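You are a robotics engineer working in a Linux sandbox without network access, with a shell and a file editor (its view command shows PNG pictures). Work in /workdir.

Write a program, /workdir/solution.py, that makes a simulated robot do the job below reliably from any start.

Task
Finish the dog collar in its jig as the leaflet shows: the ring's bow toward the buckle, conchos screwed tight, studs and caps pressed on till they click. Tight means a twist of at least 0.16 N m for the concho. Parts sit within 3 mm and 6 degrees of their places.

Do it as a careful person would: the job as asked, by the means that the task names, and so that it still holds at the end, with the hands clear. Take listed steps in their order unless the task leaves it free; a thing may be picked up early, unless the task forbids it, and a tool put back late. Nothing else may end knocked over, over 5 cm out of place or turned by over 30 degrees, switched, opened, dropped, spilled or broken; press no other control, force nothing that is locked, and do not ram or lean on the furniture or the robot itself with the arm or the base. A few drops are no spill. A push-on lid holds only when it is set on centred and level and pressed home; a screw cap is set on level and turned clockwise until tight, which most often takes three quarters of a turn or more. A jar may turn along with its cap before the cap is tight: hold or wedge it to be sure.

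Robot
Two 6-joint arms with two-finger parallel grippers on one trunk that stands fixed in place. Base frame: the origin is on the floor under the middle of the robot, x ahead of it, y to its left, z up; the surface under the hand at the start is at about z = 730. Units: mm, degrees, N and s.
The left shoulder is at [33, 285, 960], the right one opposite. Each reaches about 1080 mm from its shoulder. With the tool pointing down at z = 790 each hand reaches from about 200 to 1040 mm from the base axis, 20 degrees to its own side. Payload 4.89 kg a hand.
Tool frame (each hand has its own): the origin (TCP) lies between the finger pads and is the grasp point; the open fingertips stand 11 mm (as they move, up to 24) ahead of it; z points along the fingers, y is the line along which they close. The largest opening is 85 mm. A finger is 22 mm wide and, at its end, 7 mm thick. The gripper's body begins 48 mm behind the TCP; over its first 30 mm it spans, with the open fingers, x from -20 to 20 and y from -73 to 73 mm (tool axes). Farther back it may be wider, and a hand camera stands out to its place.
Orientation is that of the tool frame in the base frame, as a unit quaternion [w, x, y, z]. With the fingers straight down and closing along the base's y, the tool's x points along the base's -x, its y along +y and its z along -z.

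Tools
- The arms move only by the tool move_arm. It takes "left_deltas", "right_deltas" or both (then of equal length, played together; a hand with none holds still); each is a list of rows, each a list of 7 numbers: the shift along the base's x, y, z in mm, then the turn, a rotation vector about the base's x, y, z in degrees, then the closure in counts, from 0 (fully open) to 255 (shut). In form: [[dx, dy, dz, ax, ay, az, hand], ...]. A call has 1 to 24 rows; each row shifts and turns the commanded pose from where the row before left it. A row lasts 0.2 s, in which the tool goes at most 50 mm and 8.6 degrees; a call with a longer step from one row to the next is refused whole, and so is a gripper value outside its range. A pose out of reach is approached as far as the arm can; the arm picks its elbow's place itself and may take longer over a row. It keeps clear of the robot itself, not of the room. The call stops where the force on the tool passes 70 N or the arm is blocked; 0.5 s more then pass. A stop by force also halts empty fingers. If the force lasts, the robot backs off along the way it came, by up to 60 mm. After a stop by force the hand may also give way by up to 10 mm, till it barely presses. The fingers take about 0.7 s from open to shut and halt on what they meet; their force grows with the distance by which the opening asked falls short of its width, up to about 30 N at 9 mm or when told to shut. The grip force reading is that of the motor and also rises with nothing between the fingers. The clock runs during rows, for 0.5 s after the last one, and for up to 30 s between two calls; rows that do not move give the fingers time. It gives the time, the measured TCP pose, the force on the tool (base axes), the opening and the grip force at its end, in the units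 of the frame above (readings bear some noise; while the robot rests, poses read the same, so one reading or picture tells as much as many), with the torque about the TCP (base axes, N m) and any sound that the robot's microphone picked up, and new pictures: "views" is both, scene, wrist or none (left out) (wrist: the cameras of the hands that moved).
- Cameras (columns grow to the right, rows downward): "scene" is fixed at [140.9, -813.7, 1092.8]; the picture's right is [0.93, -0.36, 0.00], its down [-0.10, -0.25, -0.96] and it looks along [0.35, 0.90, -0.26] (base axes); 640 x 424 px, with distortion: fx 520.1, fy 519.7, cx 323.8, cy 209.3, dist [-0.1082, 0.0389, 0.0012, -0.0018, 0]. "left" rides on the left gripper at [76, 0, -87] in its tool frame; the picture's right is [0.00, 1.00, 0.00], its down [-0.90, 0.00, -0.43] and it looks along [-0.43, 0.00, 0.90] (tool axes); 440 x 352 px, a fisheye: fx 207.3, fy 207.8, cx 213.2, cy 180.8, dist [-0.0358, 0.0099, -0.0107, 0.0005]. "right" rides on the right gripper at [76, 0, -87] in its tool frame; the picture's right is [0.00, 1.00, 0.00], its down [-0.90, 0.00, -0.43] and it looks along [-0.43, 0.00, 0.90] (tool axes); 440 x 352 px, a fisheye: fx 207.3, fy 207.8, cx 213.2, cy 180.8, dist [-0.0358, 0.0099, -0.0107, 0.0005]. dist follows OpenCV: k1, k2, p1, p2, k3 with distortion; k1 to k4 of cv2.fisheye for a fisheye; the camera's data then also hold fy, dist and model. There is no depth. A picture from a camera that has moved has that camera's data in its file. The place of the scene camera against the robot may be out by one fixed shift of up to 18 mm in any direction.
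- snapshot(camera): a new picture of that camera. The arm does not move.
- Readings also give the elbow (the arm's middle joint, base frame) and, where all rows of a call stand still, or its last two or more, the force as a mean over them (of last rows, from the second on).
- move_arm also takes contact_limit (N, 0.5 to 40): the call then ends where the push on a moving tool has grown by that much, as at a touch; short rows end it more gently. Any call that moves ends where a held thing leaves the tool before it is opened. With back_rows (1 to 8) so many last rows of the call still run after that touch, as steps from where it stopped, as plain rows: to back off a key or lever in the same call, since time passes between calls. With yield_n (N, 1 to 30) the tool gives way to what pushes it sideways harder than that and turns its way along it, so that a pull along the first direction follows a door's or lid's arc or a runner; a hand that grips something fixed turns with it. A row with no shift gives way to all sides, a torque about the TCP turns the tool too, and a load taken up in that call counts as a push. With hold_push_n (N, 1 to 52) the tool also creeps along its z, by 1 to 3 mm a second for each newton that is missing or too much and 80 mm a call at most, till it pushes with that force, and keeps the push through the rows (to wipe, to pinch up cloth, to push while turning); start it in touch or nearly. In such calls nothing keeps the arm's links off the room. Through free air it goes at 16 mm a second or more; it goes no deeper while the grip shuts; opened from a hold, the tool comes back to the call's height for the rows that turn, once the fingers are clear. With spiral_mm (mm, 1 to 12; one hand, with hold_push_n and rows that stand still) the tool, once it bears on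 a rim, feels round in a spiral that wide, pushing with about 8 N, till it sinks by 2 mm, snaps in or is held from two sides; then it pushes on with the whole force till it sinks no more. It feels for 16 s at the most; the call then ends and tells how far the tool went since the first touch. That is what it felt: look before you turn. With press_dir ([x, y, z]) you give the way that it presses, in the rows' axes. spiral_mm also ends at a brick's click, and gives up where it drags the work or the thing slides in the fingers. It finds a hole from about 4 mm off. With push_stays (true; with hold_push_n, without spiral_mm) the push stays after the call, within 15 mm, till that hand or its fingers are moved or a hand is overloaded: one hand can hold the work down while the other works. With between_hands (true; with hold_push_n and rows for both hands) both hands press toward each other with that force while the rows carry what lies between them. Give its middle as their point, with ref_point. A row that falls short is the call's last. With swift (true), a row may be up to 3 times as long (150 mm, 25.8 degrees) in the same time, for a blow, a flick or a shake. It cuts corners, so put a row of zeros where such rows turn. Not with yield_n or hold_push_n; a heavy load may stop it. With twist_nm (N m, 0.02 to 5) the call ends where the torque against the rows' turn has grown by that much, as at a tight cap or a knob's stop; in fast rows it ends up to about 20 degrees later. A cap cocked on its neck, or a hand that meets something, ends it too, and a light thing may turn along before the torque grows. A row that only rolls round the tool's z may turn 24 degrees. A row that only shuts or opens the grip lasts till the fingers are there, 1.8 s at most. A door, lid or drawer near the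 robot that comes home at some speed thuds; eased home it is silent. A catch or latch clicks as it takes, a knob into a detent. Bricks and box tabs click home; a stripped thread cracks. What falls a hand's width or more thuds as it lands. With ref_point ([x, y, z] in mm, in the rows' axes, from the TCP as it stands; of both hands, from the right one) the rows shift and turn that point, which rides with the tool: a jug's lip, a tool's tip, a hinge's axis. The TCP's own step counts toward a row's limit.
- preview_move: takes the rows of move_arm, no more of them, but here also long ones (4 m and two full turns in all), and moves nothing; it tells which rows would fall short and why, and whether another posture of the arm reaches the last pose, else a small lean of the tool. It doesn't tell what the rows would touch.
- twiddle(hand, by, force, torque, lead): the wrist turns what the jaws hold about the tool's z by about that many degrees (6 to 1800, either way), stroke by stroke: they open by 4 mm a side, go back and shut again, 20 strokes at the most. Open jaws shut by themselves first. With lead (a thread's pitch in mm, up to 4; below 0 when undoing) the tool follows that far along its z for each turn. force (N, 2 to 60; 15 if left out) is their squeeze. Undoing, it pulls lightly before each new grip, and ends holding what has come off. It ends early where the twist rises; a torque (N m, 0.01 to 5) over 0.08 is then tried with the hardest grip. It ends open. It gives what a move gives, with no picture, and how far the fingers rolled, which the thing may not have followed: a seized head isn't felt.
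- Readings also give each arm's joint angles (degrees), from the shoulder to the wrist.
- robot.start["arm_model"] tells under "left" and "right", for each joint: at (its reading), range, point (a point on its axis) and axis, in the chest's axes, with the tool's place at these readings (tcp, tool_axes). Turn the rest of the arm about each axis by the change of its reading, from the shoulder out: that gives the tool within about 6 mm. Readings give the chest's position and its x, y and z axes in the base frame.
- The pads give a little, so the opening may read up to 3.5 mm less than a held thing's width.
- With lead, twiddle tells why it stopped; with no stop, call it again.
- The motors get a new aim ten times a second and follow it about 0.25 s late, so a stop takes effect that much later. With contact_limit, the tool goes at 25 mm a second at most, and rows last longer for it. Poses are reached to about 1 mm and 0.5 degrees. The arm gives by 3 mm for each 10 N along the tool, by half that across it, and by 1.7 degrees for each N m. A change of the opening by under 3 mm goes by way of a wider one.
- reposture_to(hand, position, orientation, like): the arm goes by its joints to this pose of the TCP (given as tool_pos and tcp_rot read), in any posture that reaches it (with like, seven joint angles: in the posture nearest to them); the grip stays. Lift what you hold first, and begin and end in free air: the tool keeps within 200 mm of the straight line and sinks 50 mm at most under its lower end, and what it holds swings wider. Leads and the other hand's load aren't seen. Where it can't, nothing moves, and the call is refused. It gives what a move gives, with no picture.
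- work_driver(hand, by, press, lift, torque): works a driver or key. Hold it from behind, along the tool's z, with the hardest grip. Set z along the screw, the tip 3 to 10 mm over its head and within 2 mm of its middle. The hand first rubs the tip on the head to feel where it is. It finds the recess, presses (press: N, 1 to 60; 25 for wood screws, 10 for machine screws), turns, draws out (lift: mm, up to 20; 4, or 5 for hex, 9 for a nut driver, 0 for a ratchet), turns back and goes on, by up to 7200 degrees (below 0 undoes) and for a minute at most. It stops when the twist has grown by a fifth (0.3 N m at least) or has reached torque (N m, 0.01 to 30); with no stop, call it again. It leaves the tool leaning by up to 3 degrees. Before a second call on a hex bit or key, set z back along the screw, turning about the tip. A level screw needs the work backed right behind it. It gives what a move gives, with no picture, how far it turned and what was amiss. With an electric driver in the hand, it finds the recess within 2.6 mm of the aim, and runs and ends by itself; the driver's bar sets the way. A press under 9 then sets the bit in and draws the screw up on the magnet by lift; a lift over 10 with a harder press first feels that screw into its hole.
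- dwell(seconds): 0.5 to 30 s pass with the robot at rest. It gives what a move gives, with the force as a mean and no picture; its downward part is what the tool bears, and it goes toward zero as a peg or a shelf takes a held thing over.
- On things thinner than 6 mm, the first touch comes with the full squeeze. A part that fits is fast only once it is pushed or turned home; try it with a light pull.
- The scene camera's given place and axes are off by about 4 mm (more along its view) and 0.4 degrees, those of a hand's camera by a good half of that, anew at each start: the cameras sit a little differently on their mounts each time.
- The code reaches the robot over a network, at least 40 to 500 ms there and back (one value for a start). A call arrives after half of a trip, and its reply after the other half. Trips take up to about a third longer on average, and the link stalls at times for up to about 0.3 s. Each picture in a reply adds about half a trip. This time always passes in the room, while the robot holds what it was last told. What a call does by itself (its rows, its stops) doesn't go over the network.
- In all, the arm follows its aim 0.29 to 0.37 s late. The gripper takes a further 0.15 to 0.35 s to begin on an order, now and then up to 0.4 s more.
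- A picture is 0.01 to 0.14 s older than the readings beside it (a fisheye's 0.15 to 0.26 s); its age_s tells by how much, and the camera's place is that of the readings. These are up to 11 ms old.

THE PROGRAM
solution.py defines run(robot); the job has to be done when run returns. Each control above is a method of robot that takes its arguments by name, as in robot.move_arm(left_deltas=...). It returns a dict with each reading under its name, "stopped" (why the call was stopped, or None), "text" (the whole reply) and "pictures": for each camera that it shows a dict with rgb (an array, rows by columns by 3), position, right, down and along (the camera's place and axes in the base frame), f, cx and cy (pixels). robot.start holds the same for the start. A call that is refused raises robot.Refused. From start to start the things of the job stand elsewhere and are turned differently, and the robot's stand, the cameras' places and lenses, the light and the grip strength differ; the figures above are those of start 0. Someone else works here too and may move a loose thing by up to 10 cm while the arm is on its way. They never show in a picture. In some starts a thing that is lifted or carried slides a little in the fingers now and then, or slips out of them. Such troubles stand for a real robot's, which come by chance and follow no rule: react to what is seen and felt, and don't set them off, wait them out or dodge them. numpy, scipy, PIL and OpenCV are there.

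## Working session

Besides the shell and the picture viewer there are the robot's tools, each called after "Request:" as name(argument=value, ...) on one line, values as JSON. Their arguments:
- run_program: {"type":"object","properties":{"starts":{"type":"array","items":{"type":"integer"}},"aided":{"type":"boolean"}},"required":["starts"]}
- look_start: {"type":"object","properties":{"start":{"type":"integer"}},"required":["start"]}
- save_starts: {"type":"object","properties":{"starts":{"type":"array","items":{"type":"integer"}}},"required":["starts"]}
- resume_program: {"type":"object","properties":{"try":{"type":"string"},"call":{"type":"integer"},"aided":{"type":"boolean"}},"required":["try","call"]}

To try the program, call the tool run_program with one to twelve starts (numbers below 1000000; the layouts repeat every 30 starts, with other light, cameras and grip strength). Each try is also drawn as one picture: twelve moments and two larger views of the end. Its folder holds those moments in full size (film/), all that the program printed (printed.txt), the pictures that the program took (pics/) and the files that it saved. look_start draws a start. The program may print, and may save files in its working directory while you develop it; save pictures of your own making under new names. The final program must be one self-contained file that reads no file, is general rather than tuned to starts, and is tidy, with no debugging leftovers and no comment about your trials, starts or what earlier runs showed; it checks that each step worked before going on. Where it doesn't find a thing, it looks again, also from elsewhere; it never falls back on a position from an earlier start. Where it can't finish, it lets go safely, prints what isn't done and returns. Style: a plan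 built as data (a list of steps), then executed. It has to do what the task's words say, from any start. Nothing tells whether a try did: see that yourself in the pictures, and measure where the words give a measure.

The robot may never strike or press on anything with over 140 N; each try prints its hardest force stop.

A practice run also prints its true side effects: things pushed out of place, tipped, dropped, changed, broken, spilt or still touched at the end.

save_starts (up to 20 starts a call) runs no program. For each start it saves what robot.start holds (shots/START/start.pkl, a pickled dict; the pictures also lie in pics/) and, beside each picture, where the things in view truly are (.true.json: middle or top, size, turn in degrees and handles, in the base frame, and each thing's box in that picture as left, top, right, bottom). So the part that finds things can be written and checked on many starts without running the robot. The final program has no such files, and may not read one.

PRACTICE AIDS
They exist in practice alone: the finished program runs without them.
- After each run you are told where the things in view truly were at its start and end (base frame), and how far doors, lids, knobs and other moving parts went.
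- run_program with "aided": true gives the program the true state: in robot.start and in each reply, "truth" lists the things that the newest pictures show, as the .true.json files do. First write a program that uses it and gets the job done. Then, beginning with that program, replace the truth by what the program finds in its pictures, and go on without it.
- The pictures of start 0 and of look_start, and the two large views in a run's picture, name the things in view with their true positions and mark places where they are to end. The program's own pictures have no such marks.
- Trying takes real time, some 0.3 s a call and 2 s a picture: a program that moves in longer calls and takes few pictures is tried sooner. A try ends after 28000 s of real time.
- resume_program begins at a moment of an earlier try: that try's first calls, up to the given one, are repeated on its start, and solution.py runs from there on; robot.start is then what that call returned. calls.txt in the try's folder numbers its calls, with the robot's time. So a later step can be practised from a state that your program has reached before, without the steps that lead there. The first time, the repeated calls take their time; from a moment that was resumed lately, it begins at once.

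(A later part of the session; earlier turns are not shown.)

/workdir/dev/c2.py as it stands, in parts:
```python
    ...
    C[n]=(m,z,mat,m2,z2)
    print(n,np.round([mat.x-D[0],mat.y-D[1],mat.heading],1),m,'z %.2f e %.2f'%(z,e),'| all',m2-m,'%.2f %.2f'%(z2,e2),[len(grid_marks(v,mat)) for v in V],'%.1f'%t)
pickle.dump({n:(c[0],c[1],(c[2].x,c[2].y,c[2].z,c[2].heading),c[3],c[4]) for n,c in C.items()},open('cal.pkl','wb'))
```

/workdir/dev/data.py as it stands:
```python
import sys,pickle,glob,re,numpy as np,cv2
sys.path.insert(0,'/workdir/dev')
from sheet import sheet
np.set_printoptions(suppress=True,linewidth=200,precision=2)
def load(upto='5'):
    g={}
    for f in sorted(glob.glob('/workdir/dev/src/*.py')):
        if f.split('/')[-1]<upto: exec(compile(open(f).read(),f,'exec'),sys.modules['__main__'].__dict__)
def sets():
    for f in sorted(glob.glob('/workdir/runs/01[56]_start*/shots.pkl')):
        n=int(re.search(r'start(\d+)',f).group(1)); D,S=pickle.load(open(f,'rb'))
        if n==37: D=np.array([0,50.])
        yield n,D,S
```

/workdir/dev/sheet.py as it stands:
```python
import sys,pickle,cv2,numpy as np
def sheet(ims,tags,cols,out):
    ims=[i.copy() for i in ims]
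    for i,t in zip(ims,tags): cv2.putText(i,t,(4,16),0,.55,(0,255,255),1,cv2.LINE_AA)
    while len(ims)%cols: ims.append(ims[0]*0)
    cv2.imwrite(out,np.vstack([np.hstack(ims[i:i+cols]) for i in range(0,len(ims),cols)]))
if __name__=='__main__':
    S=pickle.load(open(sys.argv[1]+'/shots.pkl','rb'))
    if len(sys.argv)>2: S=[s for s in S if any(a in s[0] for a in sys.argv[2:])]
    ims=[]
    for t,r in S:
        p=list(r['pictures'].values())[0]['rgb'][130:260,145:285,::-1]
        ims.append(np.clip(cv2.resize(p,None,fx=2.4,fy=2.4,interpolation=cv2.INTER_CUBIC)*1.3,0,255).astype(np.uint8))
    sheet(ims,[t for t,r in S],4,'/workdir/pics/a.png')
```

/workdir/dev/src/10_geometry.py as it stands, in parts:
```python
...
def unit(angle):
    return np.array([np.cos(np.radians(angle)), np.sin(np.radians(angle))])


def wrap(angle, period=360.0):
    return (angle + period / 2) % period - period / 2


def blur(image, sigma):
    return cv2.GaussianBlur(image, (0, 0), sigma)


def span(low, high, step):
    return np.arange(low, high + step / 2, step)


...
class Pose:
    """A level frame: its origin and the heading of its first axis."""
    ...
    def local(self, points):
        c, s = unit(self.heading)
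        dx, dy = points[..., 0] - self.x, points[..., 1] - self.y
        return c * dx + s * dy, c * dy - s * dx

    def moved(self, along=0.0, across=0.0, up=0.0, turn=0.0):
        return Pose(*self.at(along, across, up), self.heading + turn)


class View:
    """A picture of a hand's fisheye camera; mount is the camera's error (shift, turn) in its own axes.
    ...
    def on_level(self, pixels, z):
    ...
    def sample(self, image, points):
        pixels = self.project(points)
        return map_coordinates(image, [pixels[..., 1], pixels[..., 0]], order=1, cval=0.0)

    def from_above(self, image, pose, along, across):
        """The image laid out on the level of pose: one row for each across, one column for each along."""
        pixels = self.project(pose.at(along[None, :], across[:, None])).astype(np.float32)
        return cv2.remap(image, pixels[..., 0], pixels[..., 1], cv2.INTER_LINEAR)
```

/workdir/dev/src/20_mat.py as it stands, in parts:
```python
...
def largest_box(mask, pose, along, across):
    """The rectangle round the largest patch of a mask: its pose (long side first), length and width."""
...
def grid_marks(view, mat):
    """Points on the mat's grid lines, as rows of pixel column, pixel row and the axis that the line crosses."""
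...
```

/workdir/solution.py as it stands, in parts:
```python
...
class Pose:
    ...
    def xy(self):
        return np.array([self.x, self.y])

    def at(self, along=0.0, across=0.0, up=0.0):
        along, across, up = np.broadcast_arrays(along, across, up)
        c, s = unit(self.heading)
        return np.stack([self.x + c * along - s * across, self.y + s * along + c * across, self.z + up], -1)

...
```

View /workdir/pics/a.png

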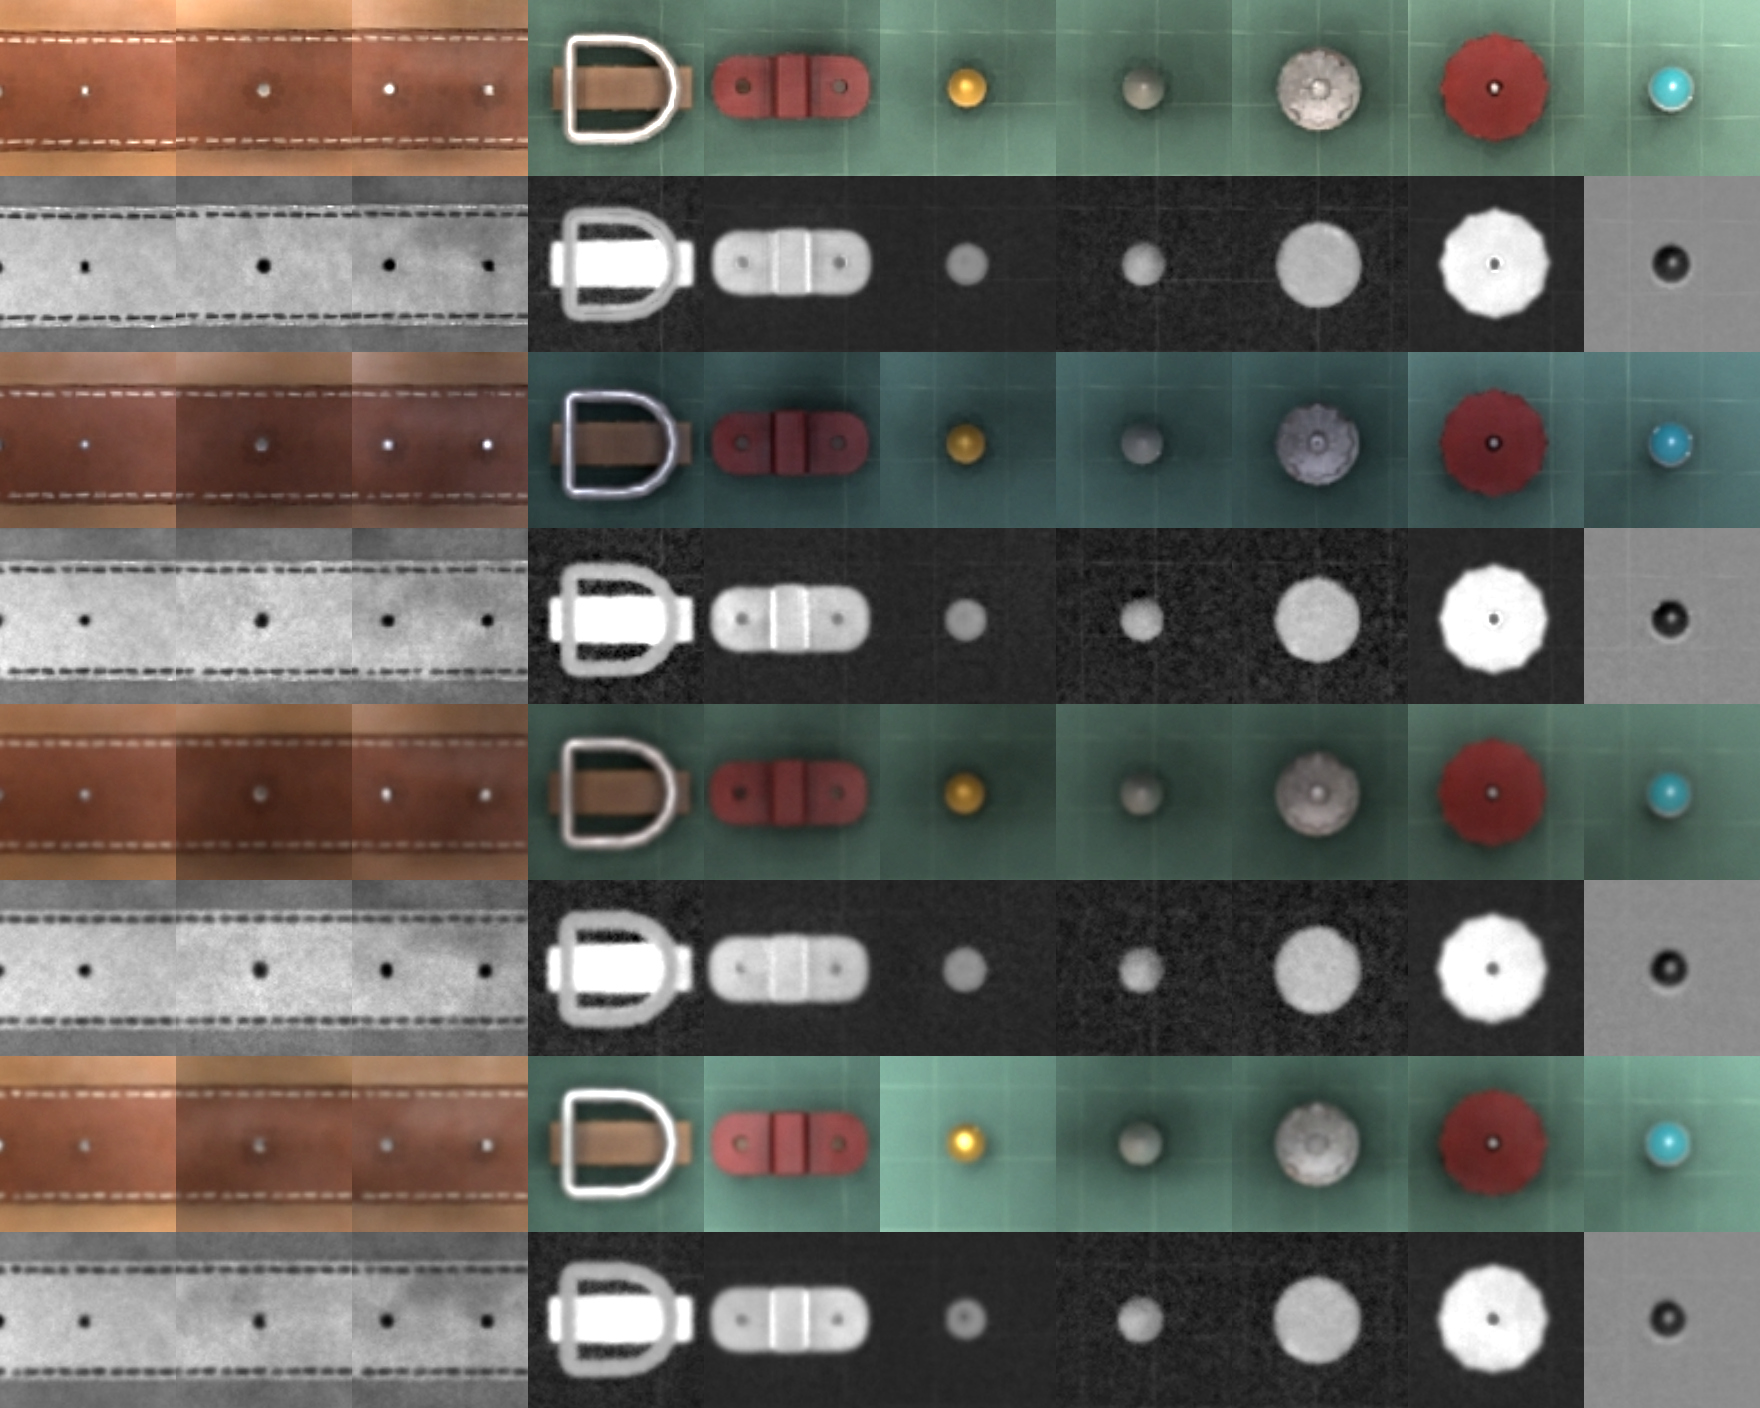

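```bash
cd /workdir/dev; cat > src/15_kit.py <<'E'

# ---------------------------------------------------------------- the kit
# Shapes are distances from a part's edge (below 0 inside), with the first axis toward the buckle.


def disc(radius):
    return lambda along, across: np.hypot(along, across) - radius


def keeper_shape(along, across):
    return np.hypot(np.maximum(np.abs(along) - 15.0, 0), across) - 10.0


def ring_shape(along, across):
    """The origin is the middle of the bar."""
    to_bow = np.abs(np.hypot(np.maximum(along - 16.3, 0), across) - 15.7)
    to_bar = np.hypot(along, np.maximum(np.abs(across) - 15.7, 0))
    return np.where(along > 0, np.minimum(to_bow, to_bar), to_bar) - 2.2


@dataclass(frozen=True)
class Kind:
    name: str
    shape: object
    period: int        # the least turn that leaves it looking the same; 0 for a round one
    colour: tuple      # red, blue, and how far from these it may look
    edge: float        # height of its visible edge over its underside
    width: float       # between the fingers


STEEL, RED, BRASS, TURQUOISE = (0.27, 0.07, 0.22), (1.05, 0.06, 0.42), (0.5, -0.6, 0.36), (-0.48, 0.15, 0.45)
RING = Kind('ring', ring_shape, 360, STEEL, edge=2.2, width=35.8)
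KEEPER = Kind('keeper', keeper_shape, 180, RED, edge=3.0, width=20.0)
CAP = Kind('rivet cap', disc(6.0), 0, BRASS, edge=5.0, width=12.0)
ROSETTE = Kind('rosette', disc(17.0), 0, RED, edge=3.0, width=34.0)
CONCHO = Kind('concho', disc(13.0), 0, STEEL, edge=7.0, width=26.0)
CONE = Kind('cone', disc(6.5), 0, STEEL, edge=5.0, width=13.0)
STONE = Kind('stone', disc(6.0), 0, TURQUOISE, edge=5.5, width=14.0)
KINDS = (RING, KEEPER, CAP, ROSETTE, CONCHO, CONE, STONE)

PEDESTAL = 8.0         # over the mat
STRAP_TOP = 16.8       # over the mat
SEAM = 16.5            # from the strap's centre line
POSTS = {225.5: 7.5, 194.5: 7.5, 100: 8.5, 0: 8.5, -100: 8.5,  # place along the strap: height over it
         **{place: 4.2 for place in (164, 136, 64, 36, -36, -64, -136, -164)}}
E
cat > src/30_parts.py <<'E'

# ---------------------------------------------------------------- finding parts


@dataclass
class Sighting:
    kind: Kind
    pose: Pose         # of its underside
    score: float


def likeness(view, colour):
    red, blue, reach = colour
    return np.clip(2 - 2 * np.hypot(blur(view.red, 0.6) - red, blur(view.blue, 0.6) - blue) / reach, 0, 1) * view.lit


def match(view, kind, area, half_length, half_width, least=0.4):
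    """Parts of one kind that lie on the level of area and within it, best first, to about a millimetre."""
    reach = 40 if kind.period else int(kind.width / 2) + 8
    along, across = span(-half_length - reach, half_length + reach, 1), span(-half_width - reach, half_width + reach, 1)
    image = view.from_above(likeness(view, kind.colour), area.moved(up=kind.edge), along, across)
    cells = np.stack(np.meshgrid(span(-reach, reach, 1), span(-reach, reach, 1)), -1)
    turns = np.arange(0, kind.period or 1, 6)
    scores = []
    for turn in turns:
        distance = kind.shape(*Pose(0, 0, 0, turn).local(cells))
        inside, around = distance < -0.5, (distance > 2.5) & (distance < 6)
        kernel = inside / inside.sum() - 2 * around / around.sum()
        scores.append(cv2.matchTemplate(image, kernel.astype(np.float32), cv2.TM_CCORR))
    best, turn = np.max(scores, 0), turns[np.argmax(scores, 0)]
    peaks = zip(*np.nonzero((best == cv2.dilate(best, np.ones((2 * int(kind.width * 0.4) + 1,) * 2))) & (best > least)))
    found = [Sighting(kind, area.moved(j - half_length, i - half_width, turn=turn[i, j]), best[i, j]) for i, j in peaks]
    return apart(found)


def apart(sightings):
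    """The best sighting of each thing, best first."""
    kept = []
    for new in sorted(sightings, key=lambda s: -s.score):
        if all(old.kind is not new.kind or np.linalg.norm(old.pose.xy - new.pose.xy) > 0.8 * new.kind.width for old in kept):
            kept.append(new)
    return kept


def outline(shape):
    """Points round a shape's outer edge and the normals there."""
    rays = unit(np.arange(0, 360, 6.0) + 3).T
    middle = np.array([14.0 if shape is ring_shape else 0.0, 0.0])
    radii = span(0, 30, 0.05)
    inside = shape(*np.moveaxis(middle + rays[:, None] * radii[:, None], -1, 0)) < 0
    points = middle + rays * (inside * radii).max(1)[:, None]
    normals = np.stack([shape(*(points + d).T) - shape(*(points - d).T) for d in 0.1 * np.eye(2)], -1)
    return points, normals / np.linalg.norm(normals, axis=1)[:, None]


def fit_edge(view, shape, pose, turns, reach=2.0):
    """Lay a shape on the nearest colour edges. Gives its pose, or None where the edges don't bear it out."""
    points, normals = outline(shape)
    offsets = span(-reach, reach, 0.1)
    lever = (points[:, 0] * normals[:, 1] - points[:, 1] * normals[:, 0]) * np.radians(1) * bool(turns)
    effect = np.column_stack([normals, lever, np.ones(len(points))])
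    for _ in range(3):
        lines = pose.at(*np.moveaxis(points[:, None] + normals[:, None] * offsets[:, None], -1, 0))
        slope = np.hypot(*(gaussian_filter1d(view.sample(c, lines), 4, order=1, mode='nearest') for c in (view.red, view.blue)))
        edges = offsets[slope.argmax(1)]
        fit = least_squares(lambda x: np.append(effect @ x - edges, 0.01 * x), np.zeros(4), loss='cauchy', f_scale=0.3)
        pose = pose.moved(fit.x[0], fit.x[1], turn=fit.x[2])
    return pose if np.mean(np.abs(fit.fun[:-4]) < 0.5) > 0.55 and abs(fit.x[3]) < 1.3 else None


def pinpoint(view, sighting):
    """The exact pose of a part that lies right under the camera."""
    kind = sighting.kind
    pose = fit_edge(view, kind.shape, sighting.pose.moved(up=kind.edge), kind.period)
    return pose and pose.moved(up=-kind.edge)
E
cat > src/40_strap.py <<'E'

# ---------------------------------------------------------------- finding the strap


def find_strap(view, mat):
    """The rough pose of the strap's top at its middle post, heading for the buckle, from a picture of the bench."""
    level = mat.moved(up=STRAP_TOP)
    along, across = (span(-half, half, 2) for half in MAT_SIZE / 2)
    red, blue = (view.from_above(c, level, along, across) for c in (view.red, view.blue))
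    tan = cv2.morphologyEx(((red > 0.35) & (blue < -0.08)).astype(np.uint8), cv2.MORPH_CLOSE, np.ones((5, 5)))
    jig, length, width = largest_box(cv2.morphologyEx(tan, cv2.MORPH_OPEN, np.ones((5, 5))), level, along, across)
    print(length, width, end=' ')
    if abs(length - JIG_SIZE[0]) > 25 or abs(width - JIG_SIZE[1]) > 20:
        return None
    steel = [view.from_above(view.blue, jig.moved(turn=turn), span(265, 305, 1), span(-22, 22, 1)).mean() for turn in (0, 180)]
    print(np.round(steel, 2), end=' ')
    return jig.moved(turn=180 * np.argmax(steel))


def fit_strap(view, strap, place, posts):
    """The strap's exact pose at a place along it, by its seams and by those bare posts that are named."""
    pale = blur(view.red, 3) - blur(view.red, 0.6)
    spot = strap.moved(place)
    stretch = span(max(-55, -260 - place), min(55, 250 - place), 1)[:, None]
    shifts, turns = np.meshgrid(span(-14, 14, 0.25), span(-5, 5, 0.2))
    across = (shifts[..., None] + np.tan(np.radians(turns))[..., None] * stretch.T)[..., None] + [-SEAM, SEAM]
    seams = view.sample(pale, spot.at(stretch, across)).mean(2).min(2)
    best = np.unravel_index(seams.argmax(), seams.shape)
    spot = spot.moved(across=shifts[best], turn=turns[best])
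    slides = span(-13, 13, 0.25)
    dots = np.min([view.sample(pale, spot.at(p - place + slides, 0, POSTS[p] - 1)) for p in posts], 0)
    print('%.2f %.2f' % (seams.max(), dots.max()), end=' ')
    if seams.max() < 0.025 or dots.max() < 0.05:
        return None
    spot = spot.moved(slides[dots.argmax()])
    tops = [fit_edge(view, disc(1.9), spot.moved(p - place, up=POSTS[p] - 1), False, reach=1.4) for p in posts]
    if not all(tops):
        return None
    errors = [np.subtract(spot.local(top.xy), [p - place, 0]) for p, top in zip(posts, tops)]
    return spot.moved(*np.mean(errors, 0)).moved(-place)
E
echo "JIG_SIZE = (620.0, 64.0)" >> src/15_kit.py
cat > c3.py <<'E'
from data import *
import time
load('5')
C=pickle.load(open('cal.pkl','rb'))
T={'ring':[(339.7,264.3)],'keeper':[(269.7,276.4)],'rivet cap':[(x,206.4) for x in (269.7,339.7)],'cone':[(x,y) for x in (269.7,339.7) for y in (136.4,66.4)],
'rosette':[(339.7,y) for y in(-3.6,-73.6,-143.6)],'concho':[(269.7,y) for y in(-3.6,-73.6,-143.6)],'stone':[(x,y) for x in (269.7,339.7) for y in (-213.6,-283.6)]}
for n,D,S in sets():
    m,z,mp=C[n][:3]; mat=Pose(mp[0],mp[1],z,mp[3])
    st=find_strap(View(S[0][1],m),mat); print(n,np.round([st.x-D[0],st.y-D[1],st.heading],1))
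    t0=time.time()
    out=[]
    for k in KINDS:
        F=apart([s for i in (1,2) for s in match(View(S[i][1],m),k,mat.moved(150 if i==1 else -150,up=8),195,145,0.2)])
        e=[np.linalg.norm(np.array(T[k.name])+D-f.pose.xy,axis=1).min() for f in F]
        good=[(f.score,x) for f,x in zip(F,e) if x<6]; bad=[f.score for f,x in zip(F,e) if x>=6]
        out.append('%s %d/%d %.2f e%.1f bad %.2f'%(k.name[:4],len(good),len(T[k.name]),min([g[0] for g in good],default=0),max([g[1] for g in good],default=0),max(bad,default=0)))
    print('  ',' | '.join(out),'%.1f'%(time.time()-t0))
E
python3 c3.py
```

```text
628.0 64.0 [-0.12 -0.27] 0 [432.   0.  90.]
   ring 1/1 0.81 e1.7 bad 0.44 | keep 1/1 0.95 e1.4 bad 0.37 | rive 2/2 0.77 e0.8 bad 0.00 | rose 3/3 0.89 e0.9 bad 0.41 | conc 3/3 0.99 e0.5 bad 0.30 | cone 4/4 0.92 e0.7 bad 0.44 | ston 4/4 0.95 e2.5 bad 0.00 2.7
626.0 68.0 [-0.13 -0.26] 21 [432.   0.  90.]
   ring 1/1 0.80 e2.1 bad 0.41 | keep 1/1 0.94 e1.4 bad 0.36 | rive 2/2 0.88 e1.4 bad 0.24 | rose 3/3 0.91 e1.9 bad 0.38 | conc 3/3 0.99 e1.4 bad 0.35 | cone 4/4 0.97 e2.4 bad 0.52 | ston 4/4 0.97 e2.4 bad 0.00 2.8
628.0 66.0 [-0.1  -0.28] 9 [431.   2.  90.]
   ring 1/1 0.77 e3.0 bad 0.47 | keep 1/1 0.94 e1.4 bad 0.37 | rive 2/2 0.81 e1.4 bad 0.00 | rose 3/3 0.89 e2.9 bad 0.38 | conc 3/3 0.99 e2.1 bad 0.38 | cone 4/4 0.91 e2.8 bad 0.58 | ston 4/4 0.98 e1.9 bad 0.00 2.6
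626.0 64.0 [-0.12 -0.29] 31 [433.   0.  90.]
   ring 1/1 0.84 e1.8 bad 0.39 | keep 1/1 0.93 e1.6 bad 0.36 | rive 2/2 0.84 e0.8 bad 0.30 | rose 3/3 0.90 e1.7 bad 0.38 | conc 3/3 0.99 e0.8 bad 0.37 | cone 4/4 0.92 e0.8 bad 0.55 | ston 4/4 0.97 e2.5 bad 0.00 2.4
628.0 64.0 [-0.13 -0.26] 32 [434.  -0.  90.]
   ring 1/1 0.81 e1.5 bad 0.48 | keep 1/1 0.94 e2.7 bad 0.37 | rive 2/2 0.90 e1.9 bad 0.00 | rose 3/3 0.89 e1.9 bad 0.39 | conc 3/3 0.99 e1.9 bad 0.39 | cone 4/4 0.80 e2.4 bad 0.61 | ston 4/4 0.96 e2.7 bad 0.00 2.6
628.0 66.0 [-0.12 -0.27] 33 [432.  -1.  90.]
   ring 1/1 0.78 e1.7 bad 0.45 | keep 1/1 0.94 e0.5 bad 0.37 | rive 2/2 0.86 e0.8 bad 0.24 | rose 3/3 0.90 e1.6 bad 0.39 | conc 3/3 0.99 e1.4 bad 0.38 | cone 4/4 0.86 e0.7 bad 0.55 | ston 4/4 0.97 e3.8 bad 0.00 2.8
628.0 64.0 [-0.1  -0.26] 34 [433.   0.  90.]
   ring 1/1 0.74 e0.8 bad 0.45 | keep 1/1 0.97 e1.4 bad 0.39 | rive 2/2 0.84 e1.4 bad 0.21 | rose 3/3 0.86 e1.6 bad 0.41 | conc 3/3 0.97 e1.4 bad 0.37 | cone 4/4 0.79 e1.4 bad 0.57 | ston 4/4 0.95 e2.5 bad 0.00 2.5
628.0897216796875 65.81475830078125 [-0.11 -0.28] 35 [432.9   1.3  90.1]
   ring 1/1 0.82 e1.5 bad 0.44 | keep 1/1 0.94 e1.2 bad 0.38 | rive 2/2 0.87 e0.7 bad 0.24 | rose 3/3 0.90 e1.3 bad 0.38 | conc 3/3 0.99 e0.7 bad 0.34 | cone 4/4 0.84 e1.5 bad 0.59 | ston 4/4 0.97 e2.4 bad 0.00 2.5
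628.0 64.0 [-0.1  -0.26] 37 [433.  -0.  90.]
   ring 1/1 0.78 e1.7 bad 0.45 | keep 1/1 0.95 e1.9 bad 0.37 | rive 2/2 0.74 e2.7 bad 0.00 | rose 3/3 0.62 e2.1 bad 0.41 | conc 3/3 0.47 e5.3 bad 0.30 | cone 4/4 0.59 e4.3 bad 0.61 | ston 4/4 0.95 e2.9 bad 0.00 2.5
620.3580322265625 66.45870971679688 [-0.08 -0.24] 40 [432.3  -4.5  90.2]
   ring 1/1 0.72 e1.7 bad 0.46 | keep 1/1 0.96 e1.3 bad 0.37 | rive 2/2 0.74 e1.3 bad 0.00 | rose 3/3 0.88 e1.5 bad 0.41 | conc 3/3 0.99 e1.3 bad 0.29 | cone 4/4 0.92 e1.1 bad 0.46 | ston 4/4 0.96 e3.5 bad 0.00 2.6
626.0 66.0 [-0.11 -0.27] 43 [433.  -3.  90.]
   ring 1/1 0.85 e1.5 bad 0.48 | keep 1/1 0.92 e2.7 bad 0.37 | rive 2/2 0.90 e1.9 bad 0.30 | rose 3/3 0.90 e1.9 bad 0.38 | conc 3/3 0.99 e1.4 bad 0.36 | cone 4/4 0.91 e2.3 bad 0.59 | ston 4/4 0.97 e2.4 bad 0.00 2.5
630.0 66.0 [-0.09 -0.27] 44 [433.  -1.  90.]
   ring 1/1 0.74 e1.7 bad 0.46 | keep 1/1 0.96 e1.4 bad 0.38 | rive 2/2 0.77 e0.5 bad 0.00 | rose 3/3 0.86 e1.6 bad 0.40 | conc 3/3 0.98 e0.7 bad 0.36 | cone 4/4 0.83 e1.4 bad 0.63 | ston 4/4 0.94 e2.4 bad 0.00 2.3
628.0 68.0 [-0.12 -0.27] 56 [430.3  -0.5  90.2]
   ring 1/1 0.79 e0.6 bad 0.42 | keep 1/1 0.94 e2.6 bad 0.37 | rive 2/2 0.84 e1.6 bad 0.24 | rose 3/3 0.89 e2.3 bad 0.39 | conc 3/3 0.99 e0.9 bad 0.38 | cone 4/4 0.89 e1.2 bad 0.60 | ston 4/4 0.98 e2.6 bad 0.00 2.4
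628.0 66.0 [-0.09 -0.25] 58 [434.   0.  90.]
   ring 1/1 0.76 e1.5 bad 0.46 | keep 1/1 0.96 e2.4 bad 0.38 | rive 2/2 0.84 e1.9 bad 0.00 | rose 3/3 0.88 e1.9 bad 0.40 | conc 3/3 0.99 e1.9 bad 0.44 | cone 4/4 0.92 e1.4 bad 0.57 | ston 4/4 0.94 e2.7 bad 0.00 2.4
628.0 66.0 [-0.12 -0.26] 59 [432.8  -0.1  90.3]
   ring 1/1 0.80 e2.1 bad 0.46 | keep 1/1 0.95 e0.6 bad 0.37 | rive 2/2 0.85 e0.9 bad 0.26 | rose 3/3 0.89 e1.9 bad 0.39 | conc 3/3 0.99 e1.0 bad 0.39 | cone 4/4 0.91 e1.3 bad 0.58 | ston 4/4 0.97 e2.5 bad 0.00 2.4
```

```bash
cd /workdir/dev; sed -i 's/JIG_SIZE = (620.0, 64.0)/JIG_SIZE = (628.0, 65.0)/' src/15_kit.py
sed -i '/print(length, width/d; /print(np.round(steel/d; s/return jig.moved(turn=180 \* np.argmax(steel))/return jig.moved(turn=180 * np.argmax(steel)).moved(-3.5)/' src/40_strap.py
cat > c4.py <<'E'
from data import *
import time
load('5')
C=pickle.load(open('cal.pkl','rb'))
K={'ring':RING,'keeper':KEEPER,'cap':CAP,'cone':CONE,'concho':CONCHO,'rosette':ROSETTE,'stone':STONE}
E=[]
for n,D,S in sets():
    m,z,mp=C[n][:3]; mat=Pose(mp[0],mp[1],z,mp[3])
    st=find_strap(View(S[0][1],m),mat)
    o=[];e=[]
    for t,p in S[8:]:
        v=View(p,m)
        if t.startswith('post'):
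            s=float(t[4:])
            f=fit_strap(v,st,s,[s] if s in POSTS else [194.5,225.5])
            if f is None: o.append('none'); e.append([np.nan]*2); continue
            d=f.at(s)[:2]-D-[434.3,-3.6+s]; o.append('%5.2f %5.2f %4.1f'%(*d,f.heading-90)); e.append(d)
        else:
            k=K[t.split()[0]]; xy=np.array([*map(float,t.split()[1:])])
            if n==37: xy[0]-=50
            if k is RING: xy[1]-=279-264.3
            F=match(v,k,Pose(*xy,z+8,90),10,10)
            f=F and pinpoint(v,F[0])
            if not f: o.append('none'); e.append([np.nan]*2); continue
            d=f.xy-xy; e.append(d); o.append('%5.2f %5.2f'%tuple(d)+(' %4.1f'%wrap(f.heading-90,k.period) if k.period else ''))
    print('\n%2d'%n,'|'.join(o))
    if n!=37: E.append(e)
E=np.array(E); print(np.nanmean(E,0).T); print(np.nanstd(E,0).T); print(np.nanstd(E-np.nanmean(E,1)[:,None],0).T)
E
python3 c4.py
```

```text
0.10 0.29 0.10 0.23 0.10 0.23 0.08 0.20 
 0  0.82 -0.97 -0.2| 0.77 -0.54  0.0| 0.70 -0.08  0.0| 0.50 -0.35 -0.2|-0.04  0.56 -0.4|-0.54 -0.07  0.3| 0.37 -0.23| 0.13 -0.05| 0.40 -0.28| 0.22 -0.17| 0.38 -0.33|-0.04 -0.41| 0.03 -0.28
0.11 0.24 0.10 0.26 0.10 0.19 0.08 0.21 
21  1.44 -0.54 -0.2| 1.80 -0.21 -0.2| 1.72 -0.02 -0.2| 1.48 -0.20 -0.2| 0.88  0.53 -1.1| 0.92 -0.24 -0.5| 1.10 -0.15| 1.41 -0.10| 1.09 -0.28| 1.10 -0.45| 0.92 -0.10| 1.00 -0.52| 1.05 -0.26
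0.09 0.24 0.09 0.27 0.09 0.23 0.08 0.25 
 9  1.70  0.75  0.2| 1.24  0.41  0.2| 1.62  0.95  0.2| 1.19  0.44  0.2| 1.16  1.43  0.3| 0.77  0.42  1.3| 1.05  0.83| 1.34  0.85| 1.00  0.30| 1.14  0.46| 1.25  0.60| 0.71  0.50| 0.99  0.41
0.10 0.28 0.10 0.31 0.09 0.23 0.08 0.20 
31  0.36 -0.38  0.0|-0.26 -0.61  0.0|-0.14 -0.50  0.0| 0.10 -0.42  0.2|-0.48  0.54 -0.8|-0.33 -0.43  0.4| 0.03 -0.36| 0.53 -0.33|-0.15 -0.25|-0.22 -0.52|-0.10 -0.50|-0.13 -0.32|-0.48 -0.59
0.09 0.28 0.10 0.26 0.09 0.23 0.07 0.22 
32  1.45 -1.06  0.0| 1.75 -1.15  0.0| 1.68 -0.73  0.0| 1.65 -0.69  0.0| 1.00  0.11 -0.9| 0.92 -0.54 -0.1| 1.47 -0.59| 1.64 -0.44| 1.51 -0.62| 1.20 -0.55| 1.31 -0.76| 1.07 -0.83| 1.10 -0.51
0.11 0.30 0.10 0.24 0.10 0.29 0.08 0.23 
33  0.36 -0.35  0.0| 0.41 -0.54  0.0| 0.29 -0.92  0.0| 0.34 -0.65 -0.2|-0.17  0.09  0.2|-0.17 -0.71  0.2| 0.38 -0.52| 0.09 -0.51| 0.00 -0.50| 0.06 -0.73|-0.10 -0.78| 0.12 -0.63|-0.08 -0.63
0.08 0.25 0.08 0.23 0.08 0.18 0.05 0.19 
34  0.87 -1.04  0.0| 0.91 -0.71  0.0| 0.74 -1.23  0.0| 0.88 -1.24  0.0| 0.34 -0.21 -0.0| 0.27 -1.11 -0.0| 0.79 -0.95| 0.57 -0.80| 0.71 -1.07| 0.74 -0.78| 0.80 -0.83| 0.33 -1.20| 0.29 -0.92
0.07 0.23 0.07 0.24 0.10 0.20 0.08 0.24 
35  0.29 -0.34  0.1| 0.52 -0.32 -0.1| 1.41  0.07  0.1| 0.31 -0.19  0.1|-0.06  0.83 -0.5|-0.28 -0.22 -0.2| 0.33  0.07| 0.41  0.18| 0.27  0.11| 0.05 -0.21| 0.14 -0.15| 0.20 -0.32|-0.28  0.03
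0.07 0.24 0.06 0.20 0.07 0.23 0.07 0.23 
37  1.13 -0.89  0.2| 0.89 -1.20  0.0| 0.98 -1.10  0.0| 1.12 -1.02  0.2| 0.72 -0.01  0.5| 0.74 -1.09 -0.0| 1.48 -0.68| 1.52 -0.98| 1.82 -0.89| 1.86 -1.16| 1.40 -1.01| 1.12 -0.27| 0.36 -1.21
0.08 0.21 0.08 0.18 0.07 0.18 0.06 0.17 
40  0.58 -1.09  0.2| 0.66 -1.27  0.2| 0.67 -1.42 -0.0| 0.55 -0.89 -0.0|-0.14 -0.13 -0.0|-0.08 -0.76  0.2|-0.13 -0.46| 0.19 -1.06| 0.19 -0.76| 0.03 -1.07| 0.23 -0.91|-0.28 -1.01|-0.24 -1.35
0.08 0.25 0.08 0.23 0.10 0.23 0.09 0.22 
43  1.73 -0.23 -0.2| 1.61 -0.39 -0.2| 1.42 -1.53 -0.2| 1.64 -0.62 -0.2| 1.14  1.22 -1.3| 0.76 -0.76  0.2| 1.39 -0.80| 1.42 -0.39| 1.54 -0.55| 1.26 -0.56| 1.39 -0.52| 1.26 -0.55| 0.76 -0.66
0.08 0.22 0.08 0.21 0.06 0.18 0.06 0.19 
44  1.17 -0.09  0.0| 0.98  0.23 -0.2| 0.64  0.22  0.0| 0.51 -0.09 -0.2| 0.32  0.75  0.8| 0.16  0.25  0.6| 0.68  0.14| 0.55  0.24| 0.68  0.13| 0.32  0.03| 0.64 -0.22| 0.12 -0.05|-0.25  0.36
0.10 0.26 0.10 0.25 0.09 0.26 0.07 0.23 
56  0.26 -1.38  0.0| 0.43 -0.95  0.2| 0.49 -0.64  0.0| 0.41 -1.17  0.0|-0.12 -0.25 -0.7|-0.06 -1.10  0.4| 0.20 -0.92| 0.33 -0.88| 0.43 -1.34| 0.06 -0.99| 0.09 -1.01| 0.29 -0.98|-0.05 -0.95
0.08 0.19 0.09 0.27 0.09 0.22 0.06 0.22 
58  1.58 -1.34  0.0| 1.46 -1.37 -0.2| 1.75 -1.04  0.0| 1.16 -1.15 -0.2| 0.88 -0.35 -0.1| 0.45 -1.18  0.2| 1.10 -1.38| 1.37 -0.84| 1.06 -1.07| 1.14 -1.23| 1.14 -1.37| 0.95 -1.24| 0.34 -1.35
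0.10 0.23 0.10 0.24 0.09 0.22 0.07 0.18 
59  1.21  0.12  0.1| 1.05 -0.23  0.1| 1.16  0.01 -0.1| 0.82  0.32  0.1| 0.30  1.57 -1.0| 0.61 -0.09 -0.0| 1.04  0.30| 1.13  0.45| 1.15  0.27| 1.03  0.12| 0.99  0.16| 0.73  0.08| 0.44 -0.03
[[ 0.99  0.95  1.01  0.82  0.36  0.24  0.7   0.79  0.71  0.58  0.65  0.45  0.26]
 [-0.57 -0.55 -0.49 -0.49  0.48 -0.47 -0.36 -0.26 -0.42 -0.47 -0.48 -0.53 -0.48]]
[[0.53 0.56 0.58 0.5  0.54 0.48 0.49 0.54 0.52 0.53 0.52 0.48 0.52]
 [0.59 0.5  0.69 0.51 0.61 0.48 0.55 0.54 0.5  0.46 0.5  0.48 0.54]]
[[0.19 0.18 0.29 0.13 0.13 0.17 0.14 0.18 0.13 0.1  0.13 0.17 0.19]
 [0.26 0.22 0.36 0.11 0.29 0.16 0.17 0.1  0.16 0.11 0.12 0.1  0.17]]
```

```bash
cd /workdir/dev; python3 - <<'E'
import json,glob,pickle,numpy as np
for n in range(30):
    th={}
    for f in glob.glob(f'/workdir/shots/{n}/pics/*.true.json'):
        for t in json.load(open(f))['things']: th[(t['name'],tuple(t['centre']))]=t
    xs=sorted({round(c[0]%50) for k,c in th if 'cone' in k}); ys=sorted({round(c[1]%10) for k,c in th if 'cone' in k or 'concho' in k})
    S=pickle.load(open(f'/workdir/shots/{n}/start.pkl','rb'))
    print(n,xs,ys,S['chest position'],sorted({k for k,c in th}) if n<2 else '',end=' ; ')
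E
cat > c5.py <<'E'
from data import *
load('5')
C=pickle.load(open('cal.pkl','rb'))
for n,D,S in list(sets())[:8]:
    m,z,mp=C[n][:3]; mat=Pose(371+D[0],-4+D[1],C[n][4],90)
    P=[];A=[];I=[]
    for i,(t,p) in enumerate(S[1:]):
        v=View(p,C[n][3]); k=grid_marks(v,mat); P.append(v.on_level(k[:,:2],mat.z)[:,:2]-D); A.append(k[:,2]); I.append([i]*len(k))
    P=np.concatenate(P);A=np.concatenate(A);I=np.concatenate(I)
    x=P[A==1,0]; i=np.round((x-247.3)/24.85).astype(int); r=x-247.3-24.85*i
    print(n,'x',np.array([np.median(r[i==j]) if (i==j).sum()>5 else np.nan for j in range(0,11)]), 'mad',np.median(np.concatenate([abs(r[i==j]-np.median(r[i==j])) for j in range(0,11) if (i==j).sum()>5])))
    y=P[A==0,1]; i=np.round((y+4.5)/24.93).astype(int); r=y+4.5-24.93*i
    print(n,'y',np.array([np.median(r[i==j]) if (i==j).sum()>5 else np.nan for j in range(-13,14)]))
E
python3 c5.py
```

```text
0 [20, 40] [6] [-0.1, -0.0, 960.1] ['concho', 'cone stud', 'dee ring', 'leather rosette', 'ring keeper', 'rivet cap', 'turquoise stud'] ; 1 [20, 40] [6] [-0.0, 0.0, 960.1] ['concho', 'cone stud', 'dee ring', 'leather rosette', 'ring keeper', 'rivet cap', 'turquoise stud'] ; 2 [20, 40] [6] [0.0, 0.1, 960.2]  ; 3 [20, 40] [6] [0.2, -0.0, 960.0]  ; 4 [20, 40] [6] [-0.1, -0.2, 959.9]  ; 5 [20, 40] [6] [-0.2, 0.2, 959.8]  ; 6 [20, 40] [6] [-0.0, -0.0, 960.0]  ; 7 [20, 40] [6] [0.0, -0.1, 960.1]  ; 8 [20, 40] [6] [0.1, -0.1, 960.0]  ; 9 [20, 40] [6] [-0.0, -0.1, 960.0]  ; 10 [20, 40] [6] [-0.2, 0.1, 960.0]  ; 11 [20, 40] [6] [-0.1, -0.2, 960.1]  ; 12 [20, 40] [6] [0.3, -0.0, 959.9]  ; 13 [20, 40] [6] [0.0, -0.1, 960.1]  ; 14 [20, 40] [6] [0.1, -0.0, 960.2]  ; 15 [20, 40] [6] [0.1, 0.1, 960.0]  ; 16 [20, 40] [6] [-0.1, 0.1, 959.9]  ; 17 [20, 40] [6] [0.2, -0.1, 960.1]  ; 18 [20, 40] [6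] [0.0, -0.1, 960.0]  ; 19 [20, 40] [6] [0.0, 0.1, 960.0]  ; 20 [20, 40] [6] [0.0, 0.1, 959.9]  ; 21 [20, 40] [6] [0.0, 0.1, 960.1]  ; 22 [20, 40] [6] [0.2, -0.1, 960.1]  ; 23 [20, 40] [6] [-0.1, 0.1, 960.0]  ; 24 [20, 40] [6] [0.3, 0.1, 960.0]  ; 25 [20, 40] [6] [-0.2, 0.1, 960.1]  ; 26 [20, 40] [6] [-0.0, -0.3, 959.9]  ; 27 [20, 40] [6] [0.2, 0.1, 959.8]  ; 28 [20, 40] [6] [0.1, 0.1, 959.8]  ; 29 [20, 40] [6] [-0.1, 0.0, 959.9]  ; 0 x [ 2.91  2.95  2.83  2.92  2.93  2.91 -8.67   nan   nan   nan  3.04] mad 0.1713806290653963
0 y [ 0.87  0.19 -0.01  0.13  0.57  0.15 -0.16  0.71 -0.01  0.15  0.3   0.37  0.53  0.06  0.56  0.19  0.23  0.23  0.58  0.44  0.12  0.81  0.24  0.27  0.32   nan  0.65]
21 x [ 4.    4.12  3.93  4.05  4.03  4.   -8.47   nan   nan   nan  4.11] mad 0.15157759665237336
21 y [0.71 0.34 0.15 0.23 0.65 0.31 0.02 0.81 0.59 0.39 0.42 0.78 0.66 0.36 0.98 0.6  0.53 0.45 0.7  0.68 0.31 1.03 0.43 0.62 0.48  nan 0.93]
9 x [ 4.    3.97  3.85  3.86  3.83  3.82 -8.35   nan   nan   nan  3.75] mad 0.19128719401516037
9 y [1.9  1.41 1.11 1.21 1.62 1.35 0.95 1.79 1.09 1.21 1.24 1.62 1.57 1.09 1.79 1.49 1.38 1.34 1.61 1.43 1.09 1.83 1.31 1.48 1.35 1.51 1.61]
31 x [ 2.66  2.65  2.55  2.55  2.49  2.46 -9.74   nan   nan   nan  2.38] mad 0.128546546587458
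31 y [ 0.66  0.44  0.1   0.13  0.52  0.25 -0.14  0.6   0.33  0.23  0.25  0.59  0.46  0.14  0.62  0.27  0.25  0.16  0.44  0.33 -0.1   0.6   0.03  0.13  0.09  0.17  0.36]
32 x [ 4.04  4.09  3.89  3.98  3.98  3.93 -8.24   nan   nan   nan  4.06] mad 0.1583928789034985
32 y [ 0.93 -0.16 -0.71 -0.45  0.12 -0.18 -0.68  0.17 -0.25 -0.37 -0.24  0.03 -0.14 -0.43  0.21 -0.15 -0.23 -0.19  0.12 -0.03 -0.45  0.3  -0.25 -0.12 -0.16   nan  0.09]
33 x [ 2.72  2.78  2.61  2.7   2.68  2.61 -9.9    nan   nan   nan  2.65] mad 0.13476550563385103
33 y [ 0.46 -0.03 -0.05 -0.34  0.09  0.09 -0.33  0.22 -0.11 -0.1   0.12  0.15  0.12 -0.37  0.3  -0.02 -0.1  -0.13  0.19  0.13 -0.34  0.32 -0.23 -0.19 -0.12   nan  0.08]
34 x [ 3.42  3.51  3.23  3.25  3.25  3.18 -9.82   nan   nan   nan  3.02] mad 0.16625900389689718
34 y [  nan -0.06  0.44 -0.09  0.08 -0.38 -0.63  0.06 -0.23 -0.32 -0.34  0.12  0.12 -0.28  0.19 -0.   -0.17 -0.14  0.06 -0.11 -0.57 -0.05 -0.44 -0.36 -0.43   nan -0.12]
35 x [ 3.04  3.09  2.89  2.94  2.95  2.89 -9.71   nan   nan   nan  2.94] mad 0.13539408467967462
35 y [1.53 0.48 0.28 0.39 0.81 0.39 0.12 0.87 0.45 0.29 0.27 0.86 0.61 0.16 0.86 0.43 0.48 0.44 0.76 0.59 0.33 1.06 0.45 0.57 0.6   nan 0.81]
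```

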